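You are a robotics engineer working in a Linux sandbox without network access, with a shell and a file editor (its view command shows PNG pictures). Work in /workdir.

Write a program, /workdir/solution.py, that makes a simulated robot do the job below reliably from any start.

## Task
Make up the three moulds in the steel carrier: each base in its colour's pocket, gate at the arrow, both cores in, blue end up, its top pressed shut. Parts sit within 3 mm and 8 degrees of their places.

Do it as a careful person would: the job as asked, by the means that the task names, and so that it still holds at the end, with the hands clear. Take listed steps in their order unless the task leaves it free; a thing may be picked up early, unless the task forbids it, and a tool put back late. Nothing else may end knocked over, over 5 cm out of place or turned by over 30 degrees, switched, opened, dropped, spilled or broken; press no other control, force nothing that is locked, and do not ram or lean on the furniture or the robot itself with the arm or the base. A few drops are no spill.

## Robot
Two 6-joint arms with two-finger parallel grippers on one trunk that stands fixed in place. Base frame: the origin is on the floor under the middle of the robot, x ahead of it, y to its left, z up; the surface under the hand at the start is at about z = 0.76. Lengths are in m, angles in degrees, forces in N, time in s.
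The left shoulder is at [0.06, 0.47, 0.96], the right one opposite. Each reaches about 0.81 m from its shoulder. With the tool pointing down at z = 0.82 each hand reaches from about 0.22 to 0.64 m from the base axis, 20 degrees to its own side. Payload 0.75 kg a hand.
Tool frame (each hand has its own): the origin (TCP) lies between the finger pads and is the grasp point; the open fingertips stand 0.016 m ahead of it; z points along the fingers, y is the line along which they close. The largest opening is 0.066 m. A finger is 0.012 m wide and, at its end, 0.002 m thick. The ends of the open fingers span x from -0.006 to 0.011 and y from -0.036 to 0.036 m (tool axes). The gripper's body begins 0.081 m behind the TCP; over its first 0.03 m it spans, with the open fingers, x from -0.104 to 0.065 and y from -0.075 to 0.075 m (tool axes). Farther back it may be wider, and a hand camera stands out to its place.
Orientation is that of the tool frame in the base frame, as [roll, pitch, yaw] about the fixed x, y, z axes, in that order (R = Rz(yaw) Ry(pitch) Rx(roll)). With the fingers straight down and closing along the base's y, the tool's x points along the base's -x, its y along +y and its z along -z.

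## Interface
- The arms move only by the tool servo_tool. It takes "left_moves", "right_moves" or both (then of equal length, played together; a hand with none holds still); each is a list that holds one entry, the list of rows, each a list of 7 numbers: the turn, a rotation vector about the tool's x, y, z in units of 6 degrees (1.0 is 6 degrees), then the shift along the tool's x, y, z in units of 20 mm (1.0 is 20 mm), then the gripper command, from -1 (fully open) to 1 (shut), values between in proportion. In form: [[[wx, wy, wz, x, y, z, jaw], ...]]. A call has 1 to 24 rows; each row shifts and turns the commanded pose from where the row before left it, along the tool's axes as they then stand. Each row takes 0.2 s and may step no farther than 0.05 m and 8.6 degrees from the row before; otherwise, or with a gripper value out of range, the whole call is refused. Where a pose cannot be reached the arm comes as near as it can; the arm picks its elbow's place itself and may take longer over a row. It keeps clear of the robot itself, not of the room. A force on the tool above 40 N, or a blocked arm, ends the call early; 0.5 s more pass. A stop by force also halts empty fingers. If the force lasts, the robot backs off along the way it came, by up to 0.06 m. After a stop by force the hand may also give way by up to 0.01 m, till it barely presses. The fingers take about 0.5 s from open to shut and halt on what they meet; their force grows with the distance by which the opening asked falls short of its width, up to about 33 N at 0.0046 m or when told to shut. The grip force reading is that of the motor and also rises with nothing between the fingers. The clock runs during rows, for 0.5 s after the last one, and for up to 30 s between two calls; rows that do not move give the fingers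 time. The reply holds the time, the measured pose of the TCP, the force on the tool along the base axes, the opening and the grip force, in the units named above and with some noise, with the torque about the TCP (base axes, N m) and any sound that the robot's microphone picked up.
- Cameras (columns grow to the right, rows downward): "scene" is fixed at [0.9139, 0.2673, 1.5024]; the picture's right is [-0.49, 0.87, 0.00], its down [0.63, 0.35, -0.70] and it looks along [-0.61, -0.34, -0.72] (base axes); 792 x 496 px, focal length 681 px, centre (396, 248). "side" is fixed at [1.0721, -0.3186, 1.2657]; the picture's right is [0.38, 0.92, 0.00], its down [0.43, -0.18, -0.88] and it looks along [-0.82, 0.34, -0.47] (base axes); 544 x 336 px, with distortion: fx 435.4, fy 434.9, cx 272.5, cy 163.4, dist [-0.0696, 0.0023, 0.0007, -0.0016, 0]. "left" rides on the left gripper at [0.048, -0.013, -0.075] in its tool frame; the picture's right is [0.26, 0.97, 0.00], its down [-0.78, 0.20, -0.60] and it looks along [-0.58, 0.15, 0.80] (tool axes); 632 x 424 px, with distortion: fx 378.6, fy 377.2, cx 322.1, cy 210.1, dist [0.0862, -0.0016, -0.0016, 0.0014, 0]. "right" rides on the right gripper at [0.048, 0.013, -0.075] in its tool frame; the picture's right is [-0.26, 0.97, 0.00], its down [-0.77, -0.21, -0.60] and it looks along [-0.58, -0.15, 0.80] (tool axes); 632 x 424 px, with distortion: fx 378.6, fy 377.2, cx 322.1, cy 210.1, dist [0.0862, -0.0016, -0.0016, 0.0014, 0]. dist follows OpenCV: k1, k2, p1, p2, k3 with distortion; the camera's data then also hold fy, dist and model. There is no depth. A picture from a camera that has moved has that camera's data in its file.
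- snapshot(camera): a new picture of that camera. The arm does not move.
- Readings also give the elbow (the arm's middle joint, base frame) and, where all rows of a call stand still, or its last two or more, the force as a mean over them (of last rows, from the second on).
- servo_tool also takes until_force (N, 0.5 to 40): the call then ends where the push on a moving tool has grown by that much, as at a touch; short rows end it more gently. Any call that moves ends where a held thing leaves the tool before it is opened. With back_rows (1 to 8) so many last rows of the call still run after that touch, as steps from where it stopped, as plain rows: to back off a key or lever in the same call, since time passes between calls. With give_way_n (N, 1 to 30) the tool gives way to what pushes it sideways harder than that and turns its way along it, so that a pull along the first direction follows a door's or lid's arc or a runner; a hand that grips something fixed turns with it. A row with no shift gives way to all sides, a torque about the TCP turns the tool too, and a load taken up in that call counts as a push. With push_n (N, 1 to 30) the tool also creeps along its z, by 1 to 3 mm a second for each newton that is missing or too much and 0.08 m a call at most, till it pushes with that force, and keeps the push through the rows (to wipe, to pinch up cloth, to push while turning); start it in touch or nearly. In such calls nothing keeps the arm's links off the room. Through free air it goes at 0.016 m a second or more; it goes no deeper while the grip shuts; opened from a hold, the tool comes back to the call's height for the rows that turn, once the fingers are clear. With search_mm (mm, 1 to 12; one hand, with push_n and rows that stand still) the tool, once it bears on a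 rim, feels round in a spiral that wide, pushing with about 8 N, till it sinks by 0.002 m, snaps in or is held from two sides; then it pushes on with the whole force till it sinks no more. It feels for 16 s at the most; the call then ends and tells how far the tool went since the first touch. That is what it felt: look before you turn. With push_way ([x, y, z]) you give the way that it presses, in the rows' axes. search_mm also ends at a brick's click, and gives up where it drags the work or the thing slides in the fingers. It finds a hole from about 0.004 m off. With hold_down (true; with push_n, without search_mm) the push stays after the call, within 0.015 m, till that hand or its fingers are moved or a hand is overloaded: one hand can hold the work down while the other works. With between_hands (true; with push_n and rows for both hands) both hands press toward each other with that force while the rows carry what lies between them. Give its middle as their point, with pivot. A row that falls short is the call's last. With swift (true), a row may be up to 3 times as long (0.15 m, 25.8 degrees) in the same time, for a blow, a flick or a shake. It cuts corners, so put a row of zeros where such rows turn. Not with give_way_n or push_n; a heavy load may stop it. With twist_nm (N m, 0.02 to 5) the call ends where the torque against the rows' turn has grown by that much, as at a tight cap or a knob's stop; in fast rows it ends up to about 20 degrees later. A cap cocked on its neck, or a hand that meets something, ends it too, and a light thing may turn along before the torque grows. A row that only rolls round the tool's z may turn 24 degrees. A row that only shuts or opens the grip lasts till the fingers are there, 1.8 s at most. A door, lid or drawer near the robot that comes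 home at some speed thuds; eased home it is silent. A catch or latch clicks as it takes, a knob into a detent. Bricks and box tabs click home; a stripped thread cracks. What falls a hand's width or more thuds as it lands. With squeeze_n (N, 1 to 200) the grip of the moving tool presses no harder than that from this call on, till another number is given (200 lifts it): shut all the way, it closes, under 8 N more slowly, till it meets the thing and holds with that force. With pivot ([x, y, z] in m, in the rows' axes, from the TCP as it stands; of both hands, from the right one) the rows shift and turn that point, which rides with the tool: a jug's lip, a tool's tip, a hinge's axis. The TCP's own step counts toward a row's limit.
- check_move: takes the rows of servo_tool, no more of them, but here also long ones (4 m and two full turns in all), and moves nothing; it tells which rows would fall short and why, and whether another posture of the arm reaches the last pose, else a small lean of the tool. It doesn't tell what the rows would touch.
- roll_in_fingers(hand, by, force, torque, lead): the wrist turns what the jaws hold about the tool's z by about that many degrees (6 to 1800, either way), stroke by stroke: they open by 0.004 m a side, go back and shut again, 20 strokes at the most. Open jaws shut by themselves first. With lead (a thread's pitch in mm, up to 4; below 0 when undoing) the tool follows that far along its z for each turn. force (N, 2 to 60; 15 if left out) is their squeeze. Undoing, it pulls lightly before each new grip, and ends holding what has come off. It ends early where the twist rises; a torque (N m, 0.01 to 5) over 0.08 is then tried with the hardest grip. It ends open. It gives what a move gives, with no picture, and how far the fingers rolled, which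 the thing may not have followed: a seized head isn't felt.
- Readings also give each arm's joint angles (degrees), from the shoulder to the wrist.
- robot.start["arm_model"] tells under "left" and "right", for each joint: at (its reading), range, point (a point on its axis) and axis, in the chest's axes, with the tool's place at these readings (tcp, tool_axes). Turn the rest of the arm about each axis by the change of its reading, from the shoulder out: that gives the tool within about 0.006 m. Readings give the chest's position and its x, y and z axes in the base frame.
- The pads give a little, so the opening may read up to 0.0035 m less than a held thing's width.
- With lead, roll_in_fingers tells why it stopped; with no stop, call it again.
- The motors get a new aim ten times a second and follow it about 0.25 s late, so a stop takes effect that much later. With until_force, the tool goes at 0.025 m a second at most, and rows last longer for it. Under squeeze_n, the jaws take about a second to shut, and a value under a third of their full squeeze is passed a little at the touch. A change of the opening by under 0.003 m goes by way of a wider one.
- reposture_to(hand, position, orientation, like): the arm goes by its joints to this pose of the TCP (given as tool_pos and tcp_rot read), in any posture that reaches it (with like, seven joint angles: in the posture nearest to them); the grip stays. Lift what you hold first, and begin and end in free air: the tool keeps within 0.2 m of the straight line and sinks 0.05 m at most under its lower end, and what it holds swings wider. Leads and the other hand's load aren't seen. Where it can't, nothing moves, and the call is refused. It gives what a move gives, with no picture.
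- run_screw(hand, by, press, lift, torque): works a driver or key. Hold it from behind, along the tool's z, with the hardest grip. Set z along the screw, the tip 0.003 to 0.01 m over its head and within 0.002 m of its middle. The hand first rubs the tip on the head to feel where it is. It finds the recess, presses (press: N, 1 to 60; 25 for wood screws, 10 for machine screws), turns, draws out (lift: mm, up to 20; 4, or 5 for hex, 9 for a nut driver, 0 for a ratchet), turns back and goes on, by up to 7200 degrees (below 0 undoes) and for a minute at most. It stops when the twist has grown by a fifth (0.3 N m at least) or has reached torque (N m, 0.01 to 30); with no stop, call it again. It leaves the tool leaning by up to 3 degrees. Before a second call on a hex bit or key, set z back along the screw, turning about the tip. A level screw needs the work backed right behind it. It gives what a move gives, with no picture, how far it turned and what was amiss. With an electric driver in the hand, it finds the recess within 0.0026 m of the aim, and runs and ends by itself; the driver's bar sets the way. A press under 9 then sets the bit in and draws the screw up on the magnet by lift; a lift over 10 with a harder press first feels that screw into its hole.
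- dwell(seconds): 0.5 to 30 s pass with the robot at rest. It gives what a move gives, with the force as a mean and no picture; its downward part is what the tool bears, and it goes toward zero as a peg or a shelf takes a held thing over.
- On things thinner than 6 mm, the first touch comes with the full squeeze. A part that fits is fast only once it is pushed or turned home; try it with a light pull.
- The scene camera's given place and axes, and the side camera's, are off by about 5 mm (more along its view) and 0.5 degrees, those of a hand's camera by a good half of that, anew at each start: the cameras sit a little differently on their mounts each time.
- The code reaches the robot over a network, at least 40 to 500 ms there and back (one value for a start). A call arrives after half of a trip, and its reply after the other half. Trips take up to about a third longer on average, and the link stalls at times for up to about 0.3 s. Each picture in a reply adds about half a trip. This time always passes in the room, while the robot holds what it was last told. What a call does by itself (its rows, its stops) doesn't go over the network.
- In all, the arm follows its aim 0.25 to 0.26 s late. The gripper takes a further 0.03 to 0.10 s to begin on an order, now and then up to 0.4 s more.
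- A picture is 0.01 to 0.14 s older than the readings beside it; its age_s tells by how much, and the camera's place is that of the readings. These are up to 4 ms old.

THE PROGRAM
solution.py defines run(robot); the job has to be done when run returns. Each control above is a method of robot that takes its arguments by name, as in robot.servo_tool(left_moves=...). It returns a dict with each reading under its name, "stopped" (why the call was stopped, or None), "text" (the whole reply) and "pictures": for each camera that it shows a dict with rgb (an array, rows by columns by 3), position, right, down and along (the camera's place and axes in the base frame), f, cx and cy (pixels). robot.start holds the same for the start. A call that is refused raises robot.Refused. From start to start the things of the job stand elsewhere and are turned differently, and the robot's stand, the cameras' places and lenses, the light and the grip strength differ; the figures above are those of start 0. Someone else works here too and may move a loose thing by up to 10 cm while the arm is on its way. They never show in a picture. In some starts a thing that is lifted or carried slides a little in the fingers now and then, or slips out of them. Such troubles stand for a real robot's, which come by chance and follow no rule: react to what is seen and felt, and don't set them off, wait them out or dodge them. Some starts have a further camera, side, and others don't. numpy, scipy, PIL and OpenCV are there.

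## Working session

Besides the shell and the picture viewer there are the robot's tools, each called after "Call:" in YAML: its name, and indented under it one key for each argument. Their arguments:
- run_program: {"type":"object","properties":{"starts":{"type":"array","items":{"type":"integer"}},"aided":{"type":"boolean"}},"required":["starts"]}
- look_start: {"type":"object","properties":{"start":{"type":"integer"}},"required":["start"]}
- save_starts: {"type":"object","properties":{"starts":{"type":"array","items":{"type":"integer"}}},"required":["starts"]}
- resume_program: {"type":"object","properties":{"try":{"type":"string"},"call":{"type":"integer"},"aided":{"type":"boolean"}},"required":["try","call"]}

Start 0 reads:
clock: 0.0
left_tool_pos: [0.2706, 0.1042, 1.0734]
left_tcp_rot: [179.4, -0.4, -180.0]
left_wrist_force: [0.9, -0.6, 0.2]
left_wrist_torque: [-0.02, 0.01, -0.01]
left_gripper_width: 0.0661
left_finger_force: 0.1
left_joint angles: [60.0, 13.2, 0.0, 70.1, 0.1, 97.4, 60.0]
left_elbow: [0.1236, 0.3596, 1.2383]
right_tool_pos: [0.3227, -0.1462, 1.057]
right_tcp_rot: [-179.6, -0.4, -179.9]
right_wrist_force: [-0.7, -0.1, 0.1]
right_wrist_torque: [-0.01, 0.02, 0.01]
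right_gripper_width: 0.066
right_finger_force: 0.1
right_joint angles: [50.9, 11.7, 0.0, 75.4, 0.1, 93.4, 50.8]
right_elbow: [0.1327, -0.375, 1.2417]
chest position: [-0.0001, -0.0001, 0.9599]
chest axes: [[1.0, 0.0, 0.0], [0.0, 1.0, 0.0], [0.0, 0.0, 1.0]]
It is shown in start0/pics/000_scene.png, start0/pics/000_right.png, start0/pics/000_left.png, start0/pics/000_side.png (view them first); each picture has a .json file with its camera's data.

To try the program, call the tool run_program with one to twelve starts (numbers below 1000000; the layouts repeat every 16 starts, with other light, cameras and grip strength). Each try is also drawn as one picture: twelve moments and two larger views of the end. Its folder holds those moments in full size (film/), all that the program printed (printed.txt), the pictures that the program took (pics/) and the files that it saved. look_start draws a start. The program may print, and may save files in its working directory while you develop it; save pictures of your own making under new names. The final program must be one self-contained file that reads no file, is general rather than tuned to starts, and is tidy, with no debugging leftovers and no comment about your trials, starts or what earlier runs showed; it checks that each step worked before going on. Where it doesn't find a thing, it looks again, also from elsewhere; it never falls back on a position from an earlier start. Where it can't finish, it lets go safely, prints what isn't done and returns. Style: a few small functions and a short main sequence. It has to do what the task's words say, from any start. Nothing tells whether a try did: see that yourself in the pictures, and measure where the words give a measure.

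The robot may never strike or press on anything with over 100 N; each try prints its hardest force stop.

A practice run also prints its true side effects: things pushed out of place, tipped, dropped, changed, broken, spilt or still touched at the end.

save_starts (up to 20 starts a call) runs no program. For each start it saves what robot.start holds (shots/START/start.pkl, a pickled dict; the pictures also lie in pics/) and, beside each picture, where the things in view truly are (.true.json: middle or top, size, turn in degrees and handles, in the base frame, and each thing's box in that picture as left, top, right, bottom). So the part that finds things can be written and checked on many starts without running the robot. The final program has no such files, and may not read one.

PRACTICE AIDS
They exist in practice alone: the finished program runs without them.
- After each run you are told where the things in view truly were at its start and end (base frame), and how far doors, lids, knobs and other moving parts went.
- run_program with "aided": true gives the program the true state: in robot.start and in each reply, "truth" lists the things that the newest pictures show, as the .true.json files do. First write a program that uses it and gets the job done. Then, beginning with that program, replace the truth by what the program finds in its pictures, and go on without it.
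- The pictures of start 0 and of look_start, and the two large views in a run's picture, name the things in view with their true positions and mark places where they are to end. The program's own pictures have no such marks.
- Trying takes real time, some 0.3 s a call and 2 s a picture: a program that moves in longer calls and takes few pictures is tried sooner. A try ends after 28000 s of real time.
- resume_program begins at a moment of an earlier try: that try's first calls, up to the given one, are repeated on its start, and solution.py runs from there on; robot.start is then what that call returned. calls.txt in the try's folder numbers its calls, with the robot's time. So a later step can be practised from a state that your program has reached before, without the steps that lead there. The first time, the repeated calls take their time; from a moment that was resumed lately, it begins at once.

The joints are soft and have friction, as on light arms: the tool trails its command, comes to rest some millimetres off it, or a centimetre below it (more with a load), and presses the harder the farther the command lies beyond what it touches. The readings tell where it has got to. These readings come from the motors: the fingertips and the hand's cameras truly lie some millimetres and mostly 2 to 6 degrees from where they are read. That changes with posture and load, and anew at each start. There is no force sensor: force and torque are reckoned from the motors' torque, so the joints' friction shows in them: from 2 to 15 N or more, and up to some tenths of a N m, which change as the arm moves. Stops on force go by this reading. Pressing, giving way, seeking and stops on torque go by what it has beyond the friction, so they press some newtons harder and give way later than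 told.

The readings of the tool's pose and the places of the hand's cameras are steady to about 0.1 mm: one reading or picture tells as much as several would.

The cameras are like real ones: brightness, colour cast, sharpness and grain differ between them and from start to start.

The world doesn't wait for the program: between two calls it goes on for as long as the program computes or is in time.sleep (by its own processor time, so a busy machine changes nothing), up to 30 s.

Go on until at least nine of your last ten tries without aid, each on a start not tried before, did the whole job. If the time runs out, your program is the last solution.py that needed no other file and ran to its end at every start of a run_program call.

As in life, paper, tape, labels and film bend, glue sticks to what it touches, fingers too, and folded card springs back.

```bash
cd /workdir; ls -laR . | head -50; nproc; free -g; python3 -c "import cv2, scipy, numpy; print(cv2.__version__, scipy.__version__, numpy.__version__)"; cat start0/pics/*.json
```

```text
.:
total 16
drwxr-xr-x  4 agent agent 4096 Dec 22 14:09 .
drwxr-xr-x 22 root  root  4096 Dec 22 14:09 ..
drwxr-xr-x  2 agent agent 4096 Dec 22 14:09 pics
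drwxr-xr-x  3 agent agent 4096 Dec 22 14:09 start0

./pics:
total 8
drwxr-xr-x 2 agent agent 4096 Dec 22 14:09 .
drwxr-xr-x 4 agent agent 4096 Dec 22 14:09 ..

./start0:
total 12
drwxr-xr-x 3 agent agent 4096 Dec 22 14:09 .
drwxr-xr-x 4 agent agent 4096 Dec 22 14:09 ..
drwxr-xr-x 2 agent agent 4096 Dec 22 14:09 pics

./start0/pics:
total 1432
drwxr-xr-x 2 agent agent   4096 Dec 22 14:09 .
drwxr-xr-x 3 agent agent   4096 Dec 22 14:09 ..
-rw-r--r-- 1 agent agent    277 Jan  1  1970 000_left.json
-rw-r--r-- 1 agent agent 325470 Jan  1  1970 000_left.png
-rw-r--r-- 1 agent agent    279 Jan  1  1970 000_right.json
-rw-r--r-- 1 agent agent 334902 Jan  1  1970 000_right.png
-rw-r--r-- 1 agent agent    198 Jan  1  1970 000_scene.json
-rw-r--r-- 1 agent agent 500637 Jan  1  1970 000_scene.png
-rw-r--r-- 1 agent agent    276 Jan  1  1970 000_side.json
-rw-r--r-- 1 agent agent 271819 Jan  1  1970 000_side.png
2
               total        used        free      shared  buff/cache   available
Mem:               3           0           3           0           0           3
Swap:              0           0           0
4.12.0 1.16.1 2.3.5
{"position": [0.2225, 0.0907, 1.1483], "right": [-0.2555, 0.9668, 0.0118], "down": [0.7799, 0.1989, 0.5933], "along": [0.5713, 0.1608, -0.8048], "f": 378.6, "cx": 322.1, "cy": 210.1, "fy": 377.2, "dist": [0.0862, -0.0016, -0.0016, 0.0014, 0], "model": "radial", "age_s": 0.026}{"position": [0.2745, -0.1327, 1.1314], "right": [0.255, 0.9669, -0.0077], "down": [0.7796, -0.2009, 0.5931], "along": [0.5719, -0.1573, -0.8051], "f": 378.6, "cx": 322.1, "cy": 210.1, "fy": 377.2, "dist": [0.0862, -0.0016, -0.0016, 0.0014, 0], "model": "radial", "age_s": 0.024}{"position": [0.9139, 0.2673, 1.5024], "right": [-0.4898, 0.8719, 0.0], "down": [0.6255, 0.3514, -0.6966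], "along": [-0.6073, -0.3412, -0.7175], "f": 681.4, "cx": 396.0, "cy": 248.0, "age_s": 0.038}{"position": [1.0721, -0.3186, 1.2657], "right": [0.3809, 0.9246, 0.0], "down": [0.4347, -0.1791, -0.8826], "along": [-0.8161, 0.3362, -0.4701], "f": 435.4, "cx": 272.5, "cy": 163.4, "fy": 434.9, "dist": [-0.0696, 0.0023, 0.0007, -0.0016, 0], "model": "radial", "age_s": 0.02}
```

View /workdir/start0/pics/000_scene.png

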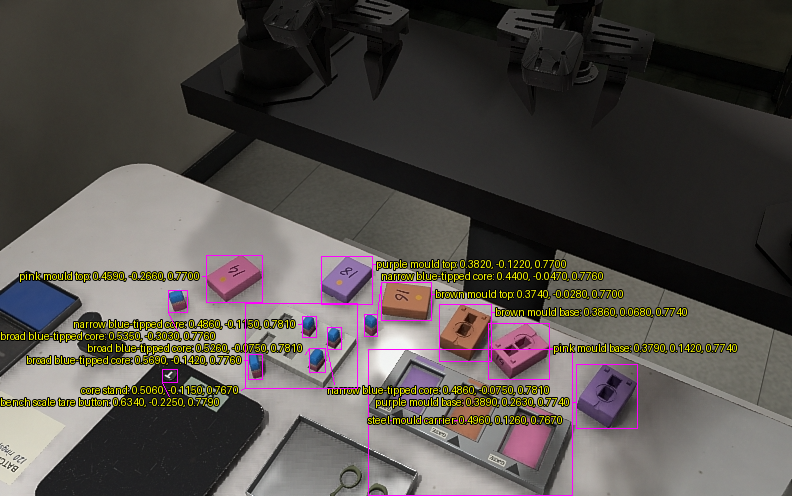

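View /workdir/start0/pics/000_right.png

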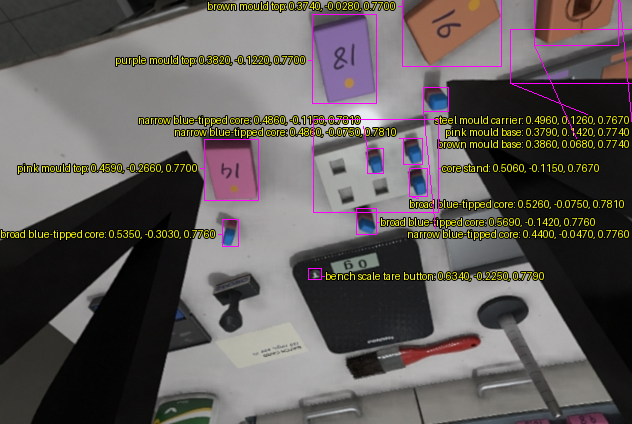

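View /workdir/start0/pics/000_left.png

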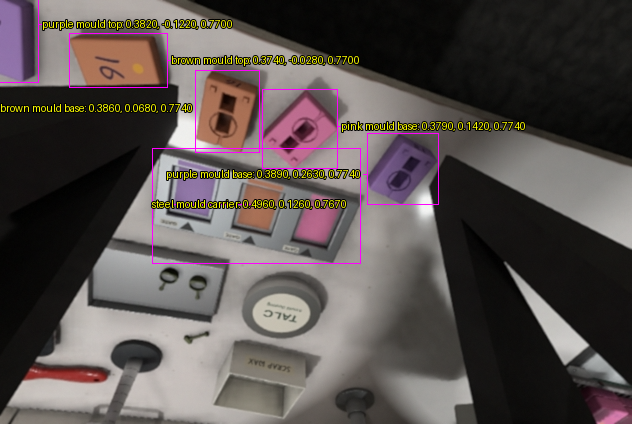

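View /workdir/start0/pics/000_side.png

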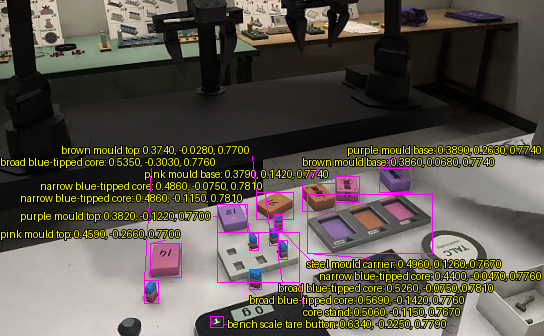

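Call:
save_starts:
  starts: [0,1,2,3,4,5,6,7,8,9,10,11,12,13,14,15]

```text
shots/0: start.pkl, pics/000_scene.true.json, pics/000_right.true.json, pics/000_left.true.json, pics/000_side.true.json
shots/1: start.pkl, pics/000_scene.true.json, pics/000_right.true.json, pics/000_left.true.json, pics/000_side.true.json
shots/2: start.pkl, pics/000_scene.true.json, pics/000_right.true.json, pics/000_left.true.json, pics/000_side.true.json
shots/3: start.pkl, pics/000_scene.true.json, pics/000_right.true.json, pics/000_left.true.json, pics/000_side.true.json
shots/4: start.pkl, pics/000_scene.true.json, pics/000_right.true.json, pics/000_left.true.json, pics/000_side.true.json
shots/5: start.pkl, pics/000_scene.true.json, pics/000_right.true.json, pics/000_left.true.json, pics/000_side.true.json
shots/6: start.pkl, pics/000_scene.true.json, pics/000_right.true.json, pics/000_left.true.json, pics/000_side.true.json
shots/7: start.pkl, pics/000_scene.true.json, pics/000_right.true.json, pics/000_left.true.json, pics/000_side.true.json
shots/8: start.pkl, pics/000_scene.true.json, pics/000_right.true.json, pics/000_left.true.json, pics/000_side.true.json
shots/9: start.pkl, pics/000_scene.true.json, pics/000_right.true.json, pics/000_left.true.json, pics/000_side.true.json
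shots/10: start.pkl, pics/000_scene.true.json, pics/000_right.true.json, pics/000_left.true.json, pics/000_side.true.json
shots/11: start.pkl, pics/000_scene.true.json, pics/000_right.true.json, pics/000_left.true.json, pics/000_side.true.json
shots/12: start.pkl, pics/000_scene.true.json, pics/000_right.true.json, pics/000_left.true.json, pics/000_side.true.json
shots/13: start.pkl, pics/000_scene.true.json, pics/000_right.true.json, pics/000_left.true.json, pics/000_side.true.json
shots/14: start.pkl, pics/000_scene.true.json, pics/000_right.true.json, pics/000_left.true.json, pics/000_side.true.json
shots/15: start.pkl, pics/000_scene.true.json, pics/000_right.true.json, pics/000_left.true.json, pics/000_side.true.json
```

```bash
cd /workdir; ls -R shots/0; cat shots/0/pics/000_scene.true.json; echo; python3 -c "
import pickle
d=pickle.load(open('shots/0/start.pkl','rb'))
for k,v in d.items():
    if k=='pictures':
        for c,p in v.items(): print(c,{a:(b if a!='rgb' else b.shape) for a,b in p.items()})
    else: print(k,v)
"
```

```text
shots/0:
pics
start.pkl

shots/0/pics:
000_left.json
000_left.png
000_left.true.json
000_right.json
000_right.png
000_right.true.json
000_scene.json
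000_scene.png
000_scene.true.json
000_side.json
000_side.png
000_side.true.json
{"time_s": 0.0, "things": [{"name": "steel mould carrier", "centre": [0.496, 0.126, 0.767], "size": [0.226, 0.098, 0.014], "yaw": -89.0, "tilt": 0, "foot_top_z": [0.76, 0.774], "box": [368, 349, 572, 495]}, {"name": "pink mould base", "centre": [0.379, 0.142, 0.774], "size": [0.046, 0.064, 0.029], "yaw": 63.0, "tilt": 0, "foot_top_z": [0.76, 0.789], "box": [488, 323, 549, 379]}, {"name": "broad blue-tipped core", "centre": [0.526, -0.075, 0.781], "size": [0.012, 0.018, 0.032], "yaw": -90.0, "tilt": 0, "foot_top_z": [0.765, 0.797], "box": [309, 348, 325, 372]}, {"name": "narrow blue-tipped core", "centre": [0.486, -0.075, 0.781], "size": [0.012, 0.015, 0.032], "yaw": -90.0, "tilt": 0, "foot_top_z": [0.765, 0.797], "box": [327, 327, 341, 349]}, {"name": "brown mould base", "centre": [0.386, 0.068, 0.774], "size": [0.046, 0.064, 0.029], "yaw": -90.0, "tilt": 0, "foot_top_z": [0.76, 0.789], "box": [439, 304, 491, 361]}, {"name": "broad blue-tipped core", "centre": [0.569, -0.142, 0.776], "size": [0.012, 0.018, 0.032], "yaw": 137.0, "tilt": 0, "foot_top_z": [0.76, 0.792], "box": [248, 354, 262, 379]}, {"name": "narrow blue-tipped core", "centre": [0.486, -0.115, 0.781], "size": [0.012, 0.015, 0.032], "yaw": -90.0, "tilt": 0, "foot_top_z": [0.765, 0.797], "box": [302, 316, 316, 337]}, {"name": "purple mould base", "centre": [0.389, 0.263, 0.774], "size": [0.046, 0.064, 0.029], "yaw": -100.0, "tilt": 0, "foot_top_z": [0.76, 0.789], "box": [576, 364, 637, 428]}, {"name": "broad blue-tipped core", "centre": [0.535, -0.303, 0.776], "size": [0.012, 0.018, 0.032], "yaw": -128.0, "tilt": 0, "foot_top_z": [0.76, 0.792], "box": [168, 290, 187, 312]}, {"name": "narrow blue-tipped core", "centre": [0.44, -0.047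, 0.776], "size": [0.012, 0.015, 0.032], "yaw": -11.0, "tilt": 0, "foot_top_z": [0.76, 0.792], "box": [364, 314, 377, 336]}, {"name": "pink mould top", "centre": [0.459, -0.266, 0.77], "size": [0.046, 0.064, 0.02], "yaw": -105.0, "tilt": 0, "foot_top_z": [0.76, 0.78], "box": [206, 255, 262, 302]}, {"name": "brown mould top", "centre": [0.374, -0.028, 0.77], "size": [0.046, 0.064, 0.02], "yaw": 20.0, "tilt": 0, "foot_top_z": [0.76, 0.78], "box": [381, 282, 431, 320]}, {"name": "purple mould top", "centre": [0.382, -0.122, 0.77], "size": [0.046, 0.064, 0.02], "yaw": -94.0, "tilt": 0, "foot_top_z": [0.76, 0.78], "box": [321, 256, 372, 304]}, {"name": "core stand", "centre": [0.506, -0.115, 0.767], "size": [0.124, 0.08, 0.014], "yaw": -90.0, "tilt": 0, "foot_top_z": [0.76, 0.774], "box": [245, 303, 357, 388]}, {"name": "bench scale tare button", "centre": [0.634, -0.225, 0.779], "handles": [[0.634, -0.225, 0.781]], "moves": "slides", "axis": [0.0, 0.0, -1.0], "now": -0.0, "shut_open": [0.0, 0.002], "box": [162, 369, 177, 382]}]}
stopped None
text clock: 0.0
left_tool_pos: [0.2706, 0.1042, 1.0734]
left_tcp_rot: [179.4, -0.4, -180.0]
left_wrist_force: [0.9, -0.6, 0.2]
left_wrist_torque: [-0.02, 0.01, -0.01]
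left_gripper_width: 0.0661
left_finger_force: 0.1
left_joint angles: [60.0, 13.2, 0.0, 70.1, 0.1, 97.4, 60.0]
left_elbow: [0.1236, 0.3596, 1.2383]
right_tool_pos: [0.3227, -0.1462, 1.057]
right_tcp_rot: [-179.6, -0.4, -179.9]
right_wrist_force: [-0.7, -0.1, 0.1]
right_wrist_torque: [-0.01, 0.02, 0.01]
right_gripper_width: 0.066
right_finger_force: 0.1
right_joint angles: [50.9, 11.7, 0.0, 75.4, 0.1, 93.4, 50.8]
right_elbow: [0.1327, -0.375, 1.2417]
chest position: [-0.0001, -0.0001, 0.9599]
chest axes: [[1.0, 0.0, 0.0], [0.0, 1.0, 0.0], [0.0, 0.0, 1.0]]
clock 0.0
left_tool_pos [0.2706, 0.1042, 1.0734]
left_tcp_rot [179.4, -0.4, -180.0]
left_wrist_force [0.9, -0.6, 0.2]
left_wrist_torque [-0.02, 0.01, -0.01]
left_gripper_width 0.0661
left_finger_force 0.1
left_joint angles [60.0, 13.2, 0.0, 70.1, 0.1, 97.4, 60.0]
left_elbow [0.1236, 0.3596, 1.2383]
right_tool_pos [0.3227, -0.1462, 1.057]
right_tcp_rot [-179.6, -0.4, -179.9]
right_wrist_force [-0.7, -0.1, 0.1]
right_wrist_torque [-0.01, 0.02, 0.01]
right_gripper_width 0.066
right_finger_force 0.1
right_joint angles [50.9, 11.7, 0.0, 75.4, 0.1, 93.4, 50.8]
right_elbow [0.1327, -0.375, 1.2417]
chest position [-0.0001, -0.0001, 0.9599]
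chest axes [[1.0, 0.0, 0.0], [0.0, 1.0, 0.0], [0.0, 0.0, 1.0]]
scene {'position': array([0.9139, 0.2673, 1.5024]), 'right': array([-0.4898,  0.8719,  0.    ]), 'down': array([ 0.6255,  0.3514, -0.6966]), 'along': array([-0.6073, -0.3412, -0.7175]), 'f': 681.4, 'cx': 396.0, 'cy': 248.0, 'age_s': 0.038, 'rgb': (496, 792, 3)}
right {'position': array([ 0.2745, -0.1327,  1.1314]), 'right': array([ 0.255 ,  0.9669, -0.0077]), 'down': array([ 0.7796, -0.2009,  0.5931]), 'along': array([ 0.5719, -0.1573, -0.8051]), 'f': 378.6, 'cx': 322.1, 'cy': 210.1, 'fy': 377.2, 'dist': array([ 0.0862, -0.0016, -0.0016,  0.0014,  0.    ]), 'model': 'radial', 'age_s': 0.024, 'rgb': (424, 632, 3)}
left {'position': array([0.2225, 0.0907, 1.1483]), 'right': array([-0.2555,  0.9668,  0.0118]), 'down': array([0.7799, 0.1989, 0.5933]), 'along': array([ 0.5713,  0.1608, -0.8048]), 'f': 378.6, 'cx': 322.1, 'cy': 210.1, 'fy': 377.2, 'dist': array([ 0.0862, -0.0016, -0.0016,  0.0014,  0.    ]), 'model': 'radial', 'age_s': 0.026, 'rgb': (424, 632, 3)}
side {'position': array([ 1.0721, -0.3186,  1.2657]), 'right': array([0.3809, 0.9246, 0.    ]), 'down': array([ 0.4347, -0.1791, -0.8826]), 'along': array([-0.8161,  0.3362, -0.4701]), 'f': 435.4, 'cx': 272.5, 'cy': 163.4, 'fy': 434.9, 'dist': array([-0.0696,  0.0023,  0.0007, -0.0016,  0.    ]), 'model': 'radial', 'age_s': 0.02, 'rgb': (336, 544, 3)}
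arm_model {'left': {'at': [60.03, 13.23, 0.0, 70.14, 0.1, 97.37, 59.96], 'range': [[-175.0, 175.0], [-104.0, 70.0], [0.0, 0.0], [2.0, 178.0], [-175.0, 175.0], [-105.0, 126.0], [-175.0, 175.0]], 'point': [[0.06, 0.47, -0.0481], [0.06, 0.47, 0.0], [0.06, 0.47, 0.0], [0.1233, 0.3603, 0.2784], [0.2225, 0.1882, 0.3015], [0.2721, 0.1021, 0.313], [0.2713, 0.1032, 0.2083]], 'axis': [[0.0, 0.0, -1.0], [0.8663, 0.4995, 0.0], [0.0, 0.0, 0.0], [0.8663, 0.4995, 0.0], [-0.4962, 0.8605, -0.1154], [0.8664, 0.4993, -0.0017], [0.008, -0.0105, 0.9999]], 'slides': [False, False, False, False, False, False, False], 'tcp': [0.2706, 0.1042, 0.1133], 'tool_axes': [[-1.0, 0.0006, 0.0072], [0.0007, 0.9999, 0.0105], [-0.0072, 0.0105, -0.9999]]}, 'right': {'at': [50.92, 11.72, 0.0, 75.42, 0.08, 93.38, 50.83], 'range': [[-175.0, 175.0], [-104.0, 70.0], [0.0, 0.0], [2.0, 178.0], [-175.0, 175.0], [-105.0, 126.0], [-175.0, 175.0]], 'point': [[0.06, -0.47, -0.048], [0.06, -0.47, 0.0], [0.06, -0.47, 0.0], [0.1352, -0.3774, 0.2816], [0.2611, -0.2224, 0.2916], [0.3241, -0.1448, 0.2966], [0.3233, -0.1455, 0.1919]], 'axis': [[0.0, 0.0, 1.0], [-0.7763, 0.6304, 0.0], [0.0, 0.0, 0.0], [-0.7763, 0.6304, 0.0], [0.6296, 0.7753, 0.0498], [-0.7763, 0.6304, 0.0014], [-0.0069, -0.0063, -1.0]], 'slides': [False, False, False, False, False, False, False], 'tcp': [0.3228, -0.1461, 0.0969], 'tool_axes': [[-1.0, -0.0009, 0.0061], [-0.0009, 1.0, -0.0063], [-0.0061, -0.0063, -1.0]]}}
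```

```bash
cd /workdir; cat > tt.py <<'E'
import json,glob,sys
for s in range(16):
    seen={}
    for c in ['scene','left','right','side']:
        try: t=json.load(open(f'shots/{s}/pics/000_{c}.true.json'))
        except: continue
        for th in t['things']:
            k=(th['name'],tuple(th['centre']))
            seen.setdefault(k,[th,[]])[1].append(c[:2])
    print('--',s)
    for k in sorted(seen):
        th,cs=seen[k]
        print('  ',th['name'],th['centre'],th.get('size'),th.get('yaw'),th.get('tilt'),th.get('foot_top_z'),''.join(x+' ' for x in cs))
E
python3 tt.py | head -130
```

```text
-- 0
   bench scale tare button [0.634, -0.225, 0.779] None None None None sc le ri si 
   broad blue-tipped core [0.526, -0.075, 0.781] [0.012, 0.018, 0.032] -90.0 0 [0.765, 0.797] sc le ri si 
   broad blue-tipped core [0.535, -0.303, 0.776] [0.012, 0.018, 0.032] -128.0 0 [0.76, 0.792] sc le ri si 
   broad blue-tipped core [0.569, -0.142, 0.776] [0.012, 0.018, 0.032] 137.0 0 [0.76, 0.792] sc le ri si 
   brown mould base [0.386, 0.068, 0.774] [0.046, 0.064, 0.029] -90.0 0 [0.76, 0.789] sc le ri si 
   brown mould top [0.374, -0.028, 0.77] [0.046, 0.064, 0.02] 20.0 0 [0.76, 0.78] sc le ri si 
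   core stand [0.506, -0.115, 0.767] [0.124, 0.08, 0.014] -90.0 0 [0.76, 0.774] sc le ri si 
   narrow blue-tipped core [0.44, -0.047, 0.776] [0.012, 0.015, 0.032] -11.0 0 [0.76, 0.792] sc le ri si 
   narrow blue-tipped core [0.486, -0.115, 0.781] [0.012, 0.015, 0.032] -90.0 0 [0.765, 0.797] sc le ri si 
   narrow blue-tipped core [0.486, -0.075, 0.781] [0.012, 0.015, 0.032] -90.0 0 [0.765, 0.797] sc le ri si 
   pink mould base [0.379, 0.142, 0.774] [0.046, 0.064, 0.029] 63.0 0 [0.76, 0.789] sc le ri si 
   pink mould top [0.459, -0.266, 0.77] [0.046, 0.064, 0.02] -105.0 0 [0.76, 0.78] sc le ri si 
   purple mould base [0.389, 0.263, 0.774] [0.046, 0.064, 0.029] -100.0 0 [0.76, 0.789] sc le ri si 
   purple mould top [0.382, -0.122, 0.77] [0.046, 0.064, 0.02] -94.0 0 [0.76, 0.78] sc le ri si 
   steel mould carrier [0.496, 0.126, 0.767] [0.226, 0.098, 0.014] -89.0 0 [0.76, 0.774] sc le ri si 
-- 1
   broad blue-tipped core [0.476, -0.065, 0.781] [0.012, 0.018, 0.032] -90.0 0 [0.765, 0.797] sc le ri si 
   broad blue-tipped core [0.505, 0.026, 0.776] [0.012, 0.018, 0.032] -139.0 0 [0.76, 0.792] sc le ri si 
   broad blue-tipped core [0.519, -0.171, 0.776] [0.012, 0.018, 0.032] 24.0 0 [0.76, 0.792] sc le ri si 
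   brown mould base [0.324, 0.11, 0.774] [0.046, 0.064, 0.029] -94.0 0 [0.76, 0.789] sc le ri si 
   brown mould top [0.318, 0.041, 0.77] [0.046, 0.064, 0.02] 80.0 0 [0.76, 0.78] sc le ri si 
   core stand [0.456, -0.065, 0.767] [0.124, 0.08, 0.014] -90.0 0 [0.76, 0.774] sc le ri si 
   narrow blue-tipped core [0.294, -0.037, 0.776] [0.012, 0.015, 0.032] 83.0 0 [0.76, 0.792] sc le ri si 
   narrow blue-tipped core [0.436, -0.065, 0.781] [0.012, 0.015, 0.032] -90.0 0 [0.765, 0.797] sc le ri si 
   narrow blue-tipped core [0.457, -0.185, 0.776] [0.012, 0.015, 0.032] 120.0 0 [0.76, 0.792] sc le ri si 
   pink mould base [0.332, 0.181, 0.774] [0.046, 0.064, 0.029] -90.0 0 [0.76, 0.789] sc le ri si 
   pink mould top [0.391, -0.195, 0.77] [0.046, 0.064, 0.02] 117.0 0 [0.76, 0.78] sc le ri si 
   purple mould base [0.441, 0.365, 0.774] [0.046, 0.064, 0.029] 55.0 0 [0.76, 0.789] sc le ri si 
   purple mould top [0.428, 0.043, 0.77] [0.046, 0.064, 0.02] -90.0 0 [0.76, 0.78] sc le ri si 
   steel mould carrier [0.443, 0.195, 0.767] [0.226, 0.098, 0.014] -89.0 0 [0.76, 0.774] sc le ri si 
   wax ring [0.591, 0.09, 0.767] [0.023, 0.041, 0.011] -104.0 4 [0.76, 0.774] sc le ri si 
   wax ring [0.596, 0.131, 0.767] [0.023, 0.041, 0.011] -82.0 4 [0.76, 0.774] sc le ri si 
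-- 2
   bench scale tare button [0.534, -0.225, 0.779] None None None None sc le ri si 
   broad blue-tipped core [0.39, -0.234, 0.776] [0.012, 0.018, 0.032] 48.0 0 [0.76, 0.792] sc le ri si 
   broad blue-tipped core [0.444, -0.114, 0.781] [0.012, 0.018, 0.032] -95.0 0 [0.765, 0.797] sc le ri si 
   broad blue-tipped core [0.447, -0.074, 0.781] [0.012, 0.018, 0.032] -95.0 0 [0.765, 0.797] sc le ri si 
   brown mould base [0.289, 0.067, 0.774] [0.046, 0.064, 0.029] -84.0 0 [0.76, 0.789] sc le ri si 
   brown mould top [0.277, -0.031, 0.77] [0.046, 0.064, 0.02] -81.0 0 [0.76, 0.78] sc le ri si 
   core stand [0.424, -0.112, 0.767] [0.124, 0.08, 0.014] -95.0 0 [0.76, 0.774] sc le ri si 
   narrow blue-tipped core [0.344, -0.145, 0.776] [0.012, 0.015, 0.032] 98.0 0 [0.76, 0.792] sc le ri si 
   narrow blue-tipped core [0.346, -0.197, 0.776] [0.012, 0.015, 0.032] 174.0 0 [0.76, 0.792] sc le ri si 
   narrow blue-tipped core [0.351, -0.055, 0.776] [0.012, 0.015, 0.032] 48.0 0 [0.76, 0.792] sc le ri si 
   pink mould base [0.267, 0.152, 0.774] [0.046, 0.064, 0.029] -74.0 0 [0.76, 0.789] sc le ri si 
   pink mould top [0.286, -0.214, 0.77] [0.046, 0.064, 0.02] 1.0 0 [0.76, 0.78] sc le ri si 
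   purple mould base [0.27, 0.251, 0.774] [0.046, 0.064, 0.029] 79.0 0 [0.76, 0.789] sc le ri si 
   purple mould top [0.264, -0.112, 0.77] [0.046, 0.064, 0.02] -99.0 0 [0.76, 0.78] sc le ri si 
   rubber stamp [0.54, -0.34, 0.796] [0.058, 0.03, 0.072] -84.0 0 [0.76, 0.832] sc le ri si 
   steel mould carrier [0.407, 0.102, 0.767] [0.226, 0.098, 0.014] 83.0 0 [0.76, 0.774] sc le ri si 
-- 3
   bench scale tare button [0.534, -0.225, 0.779] None None None None sc le ri si 
   broad blue-tipped core [0.414, -0.229, 0.776] [0.012, 0.018, 0.032] -79.0 0 [0.76, 0.792] sc le ri si 
   broad blue-tipped core [0.426, -0.075, 0.781] [0.012, 0.018, 0.032] -90.0 0 [0.765, 0.797] sc le ri si 
   broad blue-tipped core [0.471, -0.088, 0.776] [0.012, 0.018, 0.032] -71.0 0 [0.76, 0.792] sc le ri si 
   brown mould base [0.319, 0.01, 0.774] [0.046, 0.064, 0.029] -77.0 0 [0.76, 0.789] sc le ri si 
   brown mould top [0.239, -0.024, 0.77] [0.046, 0.064, 0.02] 8.0 0 [0.76, 0.78] sc le ri si 
   core stand [0.406, -0.115, 0.767] [0.124, 0.08, 0.014] -90.0 0 [0.76, 0.774] sc le ri si 
   narrow blue-tipped core [0.317, -0.066, 0.776] [0.012, 0.015, 0.032] -75.0 0 [0.76, 0.792] sc le ri si 
   narrow blue-tipped core [0.386, -0.075, 0.781] [0.012, 0.015, 0.032] -90.0 0 [0.765, 0.797] sc le ri si 
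   narrow blue-tipped core [0.455, -0.22, 0.776] [0.012, 0.015, 0.032] 156.0 0 [0.76, 0.792] sc le ri si 
   pink mould base [0.324, 0.158, 0.774] [0.046, 0.064, 0.029] 165.0 0 [0.76, 0.789] sc le ri si 
   pink mould top [0.289, -0.234, 0.77] [0.046, 0.064, 0.02] 121.0 0 [0.76, 0.78] sc le ri si 
   purple mould base [0.279, 0.327, 0.774] [0.046, 0.064, 0.029] -62.0 0 [0.76, 0.789] sc le ri si 
   purple mould top [0.306, -0.146, 0.77] [0.046, 0.064, 0.02] -81.0 0 [0.76, 0.78] sc le ri si 
   steel mould carrier [0.422, 0.131, 0.767] [0.226, 0.098, 0.014] -91.0 0 [0.76, 0.774] sc le ri si 
   wax ring [0.541, 0.04, 0.767] [0.023, 0.041, 0.011] -104.0 4 [0.76, 0.774] sc le ri si 
-- 4
   broad blue-tipped core [0.442, -0.178, 0.776] [0.012, 0.018, 0.032] 45.0 0 [0.76, 0.792] sc le ri si 
   broad blue-tipped core [0.476, -0.025, 0.781] [0.012, 0.018, 0.032] -90.0 0 [0.765, 0.797] sc le ri si 
   broad blue-tipped core [0.519, -0.061, 0.776] [0.012, 0.018, 0.032] -11.0 0 [0.76, 0.792] sc le ri si 
   brown mould base [0.317, 0.113, 0.774] [0.046, 0.064, 0.029] -10.0 0 [0.76, 0.789] sc le ri si 
   brown mould top [0.328, 0.018, 0.77] [0.046, 0.064, 0.02] -95.0 0 [0.76, 0.78] sc le ri si 
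   core stand [0.456, -0.065, 0.767] [0.124, 0.08, 0.014] -90.0 0 [0.76, 0.774] sc le ri si 
   narrow blue-tipped core [0.373, -0.072, 0.776] [0.012, 0.015, 0.032] -70.0 0 [0.76, 0.792] sc le ri si 
   narrow blue-tipped core [0.436, -0.065, 0.781] [0.012, 0.015, 0.032] -90.0 0 [0.765, 0.797] sc le ri si 
   narrow blue-tipped core [0.49, 0.031, 0.776] [0.012, 0.015, 0.032] -95.0 0 [0.76, 0.792] sc le ri si 
   pink mould base [0.313, 0.22, 0.774] [0.046, 0.064, 0.029] -86.0 0 [0.76, 0.789] sc le ri si 
   pink mould top [0.352, -0.176, 0.77] [0.046, 0.064, 0.02] 42.0 0 [0.76, 0.78] sc le ri si 
   purple mould base [0.398, 0.367, 0.774] [0.046, 0.064, 0.029] -94.0 0 [0.76, 0.789] sc le ri si 
   purple mould top [0.315, -0.086, 0.77] [0.046, 0.064, 0.02] -96.0 0 [0.76, 0.78] sc le ri si 
   steel mould carrier [0.455, 0.178, 0.767] [0.226, 0.098, 0.014] -92.0 0 [0.76, 0.774] sc le ri si 
   wax ring [0.591, 0.09, 0.767] [0.023, 0.041, 0.011] -104.0 4 [0.76, 0.774] sc le ri si 
   wax ring [0.596, 0.131, 0.767] [0.023, 0.041, 0.011] -82.0 4 [0.76, 0.774] sc le ri si 
-- 5
   bench scale tare button [0.584, -0.275, 0.779] None None None None sc le ri si 
   broad blue-tipped core [0.476, -0.125, 0.781] [0.012, 0.018, 0.032] -90.0 0 [0.765, 0.797] sc le ri si 
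   broad blue-tipped core [0.519, -0.205, 0.776] [0.012, 0.018, 0.032] 167.0 0 [0.76, 0.792] sc le ri si 
   broad blue-tipped core [0.519, -0.126, 0.776] [0.012, 0.018, 0.032] 107.0 0 [0.76, 0.792] sc le ri si 
   brown mould base [0.332, 0.025, 0.774] [0.046, 0.064, 0.029] -101.0 0 [0.76, 0.789] sc le ri si 
   brown mould top [0.341, -0.067, 0.77] [0.046, 0.064, 0.02] -18.0 0 [0.76, 0.78] sc le ri si 
   core stand [0.456, -0.165, 0.767] [0.124, 0.08, 0.014] -90.0 0 [0.76, 0.774] sc le ri si 
   narrow blue-tipped core [0.377, -0.133, 0.776] [0.012, 0.015, 0.032] -147.0 0 [0.76, 0.792] sc le ri si 
   narrow blue-tipped core [0.39, -0.196, 0.776] [0.012, 0.015, 0.032] 29.0 0 [0.76, 0.792] sc le ri si 
   narrow blue-tipped core [0.436, -0.165, 0.781] [0.012, 0.015, 0.032] -90.0 0 [0.765, 0.797] sc le ri si 
   pink mould base [0.326, 0.109, 0.774] [0.046, 0.064, 0.029] 87.0 0 [0.76, 0.789] sc le ri si 
   pink mould top [0.416, -0.317, 0.77] [0.046, 0.064, 0.02] 60.0 0 [0.76, 0.78] sc le ri si 
   purple mould base [0.375, 0.222, 0.774] [0.046, 0.064, 0.029] 128.0 0 [0.76, 0.789] sc le ri si 
   purple mould top [0.316, -0.18, 0.77] [0.046, 0.064, 0.02] -87.0 0 [0.76, 0.78] sc le ri si 
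   steel mould carrier [0.457, 0.038, 0.767] [0.226, 0.098, 0.014] -98.0 0 [0.76, 0.774] sc le ri si 
   wax ring [0.596, 0.031, 0.767] [0.023, 0.041, 0.011] -82.0 4 [0.76, 0.774] sc le ri si 
-- 6
   broad blue-tipped core [0.476, -0.075, 0.781] [0.012, 0.018, 0.032] -90.0 0 [0.765, 0.797] sc le ri si 
   broad blue-tipped core [0.489, -0.239, 0.776] [0.012, 0.018, 0.032] -118.0 0 [0.76, 0.792] sc le ri si 
   broad blue-tipped core [0.513, -0.126, 0.776] [0.012, 0.018, 0.032] 27.0 0 [0.76, 0.792] sc le ri si 
   brown mould base [0.325, 0.072, 0.774] [0.046, 0.064, 0.029] -94.0 0 [0.76, 0.789] sc le ri si 
   brown mould top [0.323, -0.012, 0.77] [0.046, 0.064, 0.02] -76.0 0 [0.76, 0.78] sc le ri si 
   core stand [0.456, -0.115, 0.767] [0.124, 0.08, 0.014] -90.0 0 [0.76, 0.774] sc le ri si 
   narrow blue-tipped core [0.38, -0.179, 0.776] [0.012, 0.015, 0.032] 54.0 0 [0.76, 0.792] sc le ri si 
   narrow blue-tipped core [0.396, -0.08, 0.776] [0.012, 0.015, 0.032] 153.0 0 [0.76, 0.792] sc le ri si 
   narrow blue-tipped core [0.436, -0.115, 0.781] [0.012, 0.015, 0.032] -90.0 0 [0.765, 0.797] sc le ri si 
   pink mould base [0.335, 0.168, 0.774] [0.046, 0.064, 0.029] -95.0 0 [0.76, 0.789] sc le ri si 
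   pink mould top [0.351, -0.261, 0.77] [0.046, 0.064, 0.02] -88.0 0 [0.76, 0.78] sc le ri si 
   purple mould base [0.431, 0.307, 0.774] [0.046, 0.064, 0.029] -73.0 0 [0.76, 0.789] sc le ri si 
   purple mould top [0.313, -0.096, 0.77] [0.046, 0.064, 0.02] -92.0 0 [0.76, 0.78] sc le ri si 
   steel mould carrier [0.45, 0.081, 0.767] [0.226, 0.098, 0.014] -85.0 0 [0.76, 0.774] sc le ri si 
   wax ring [0.591, 0.04, 0.767] [0.023, 0.041, 0.011] -104.0 4 [0.76, 0.774] sc le ri si 
   wax ring [0.596, 0.081, 0.767] [0.023, 0.041, 0.011] -82.0 4 [0.76, 0.774] sc le ri si 
-- 7
   bench scale tare button [0.584, -0.175, 0.779] None None None None sc le ri si 
   broad blue-tipped core [0.46, 0.006, 0.776] [0.012, 0.018, 0.032] 101.0 0 [0.76, 0.792] sc le ri si 
   broad blue-tipped core [0.497, -0.163, 0.776] [0.012, 0.018, 0.032] -154.0 0 [0.76, 0.792] sc le ri si 
   broad blue-tipped core [0.52, -0.068, 0.776] [0.012, 0.018, 0.032] -150.0 0 [0.76, 0.792] sc le ri si 
   brown mould base [0.318, 0.109, 0.774] [0.046, 0.064, 0.029] -97.0 0 [0.76, 0.789] sc le ri si 
   brown mould top [0.331, 0.027, 0.77] [0.046, 0.064, 0.02] -92.0 0 [0.76, 0.78] sc le ri si 
   core stand [0.456, -0.065, 0.767] [0.124, 0.08, 0.014] -90.0 0 [0.76, 0.774] sc le ri si 
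   narrow blue-tipped core [0.321, -0.166, 0.776] [0.012, 0.015, 0.032] 67.0 0 [0.76, 0.792] sc le ri si 
   narrow blue-tipped core [0.436, -0.065, 0.781] [0.012, 0.015, 0.032] -90.0 0 [0.765, 0.797] sc le ri si 
   narrow blue-tipped core [0.436, -0.025, 0.781] [0.012, 0.015, 0.032] -90.0 0 [0.765, 0.797] sc le ri si 
   pink mould base [0.329, 0.234, 0.774] [0.046, 0.064, 0.029] -106.0 0 [0.76, 0.789] sc le ri si Traceback (most recent call last):
  File "/workdir/tt.py", line 13, in <module>
    print('  ',th['name'],th['centre'],th.get('size'),th.get('yaw'),th.get('tilt'),th.get('foot_top_z'),''.join(x+' ' for x in cs))
    ~~~~~^^^^^^^^^^^^^^^^^^^^^^^^^^^^^^^^^^^^^^^^^^^^^^^^^^^^^^^^^^^^^^^^^^^^^^^^^^^^^^^^^^^^^^^^^^^^^^^^^^^^^^^^^^^^^^^^^^^^^^^^^^
BrokenPipeError: [Errno 32] Broken pipe
```

```bash
cd /workdir; mkdir -p v; python3 -c "
import cv2,numpy as np
for k in range(4):
    ims=[cv2.imread(f'shots/{s}/pics/000_scene.png') for s in range(4*k,4*k+4)]
    print([i.shape for i in ims])
    H=max(i.shape[0] for i in ims);W=max(i.shape[1] for i in ims)
    ims=[cv2.copyMakeBorder(i,0,H-i.shape[0],0,W-i.shape[1],0) for i in ims]
    cv2.imwrite(f'v/scene{k}.png',np.vstack([np.hstack(ims[:2]),np.hstack(ims[2:])]))
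"
```

```text
[(496, 792, 3), (496, 792, 3), (496, 792, 3), (496, 792, 3)]
[(496, 792, 3), (496, 792, 3), (496, 792, 3), (496, 792, 3)]
[(496, 792, 3), (496, 792, 3), (496, 792, 3), (496, 792, 3)]
[(496, 792, 3), (496, 792, 3), (496, 792, 3), (496, 792, 3)]
```

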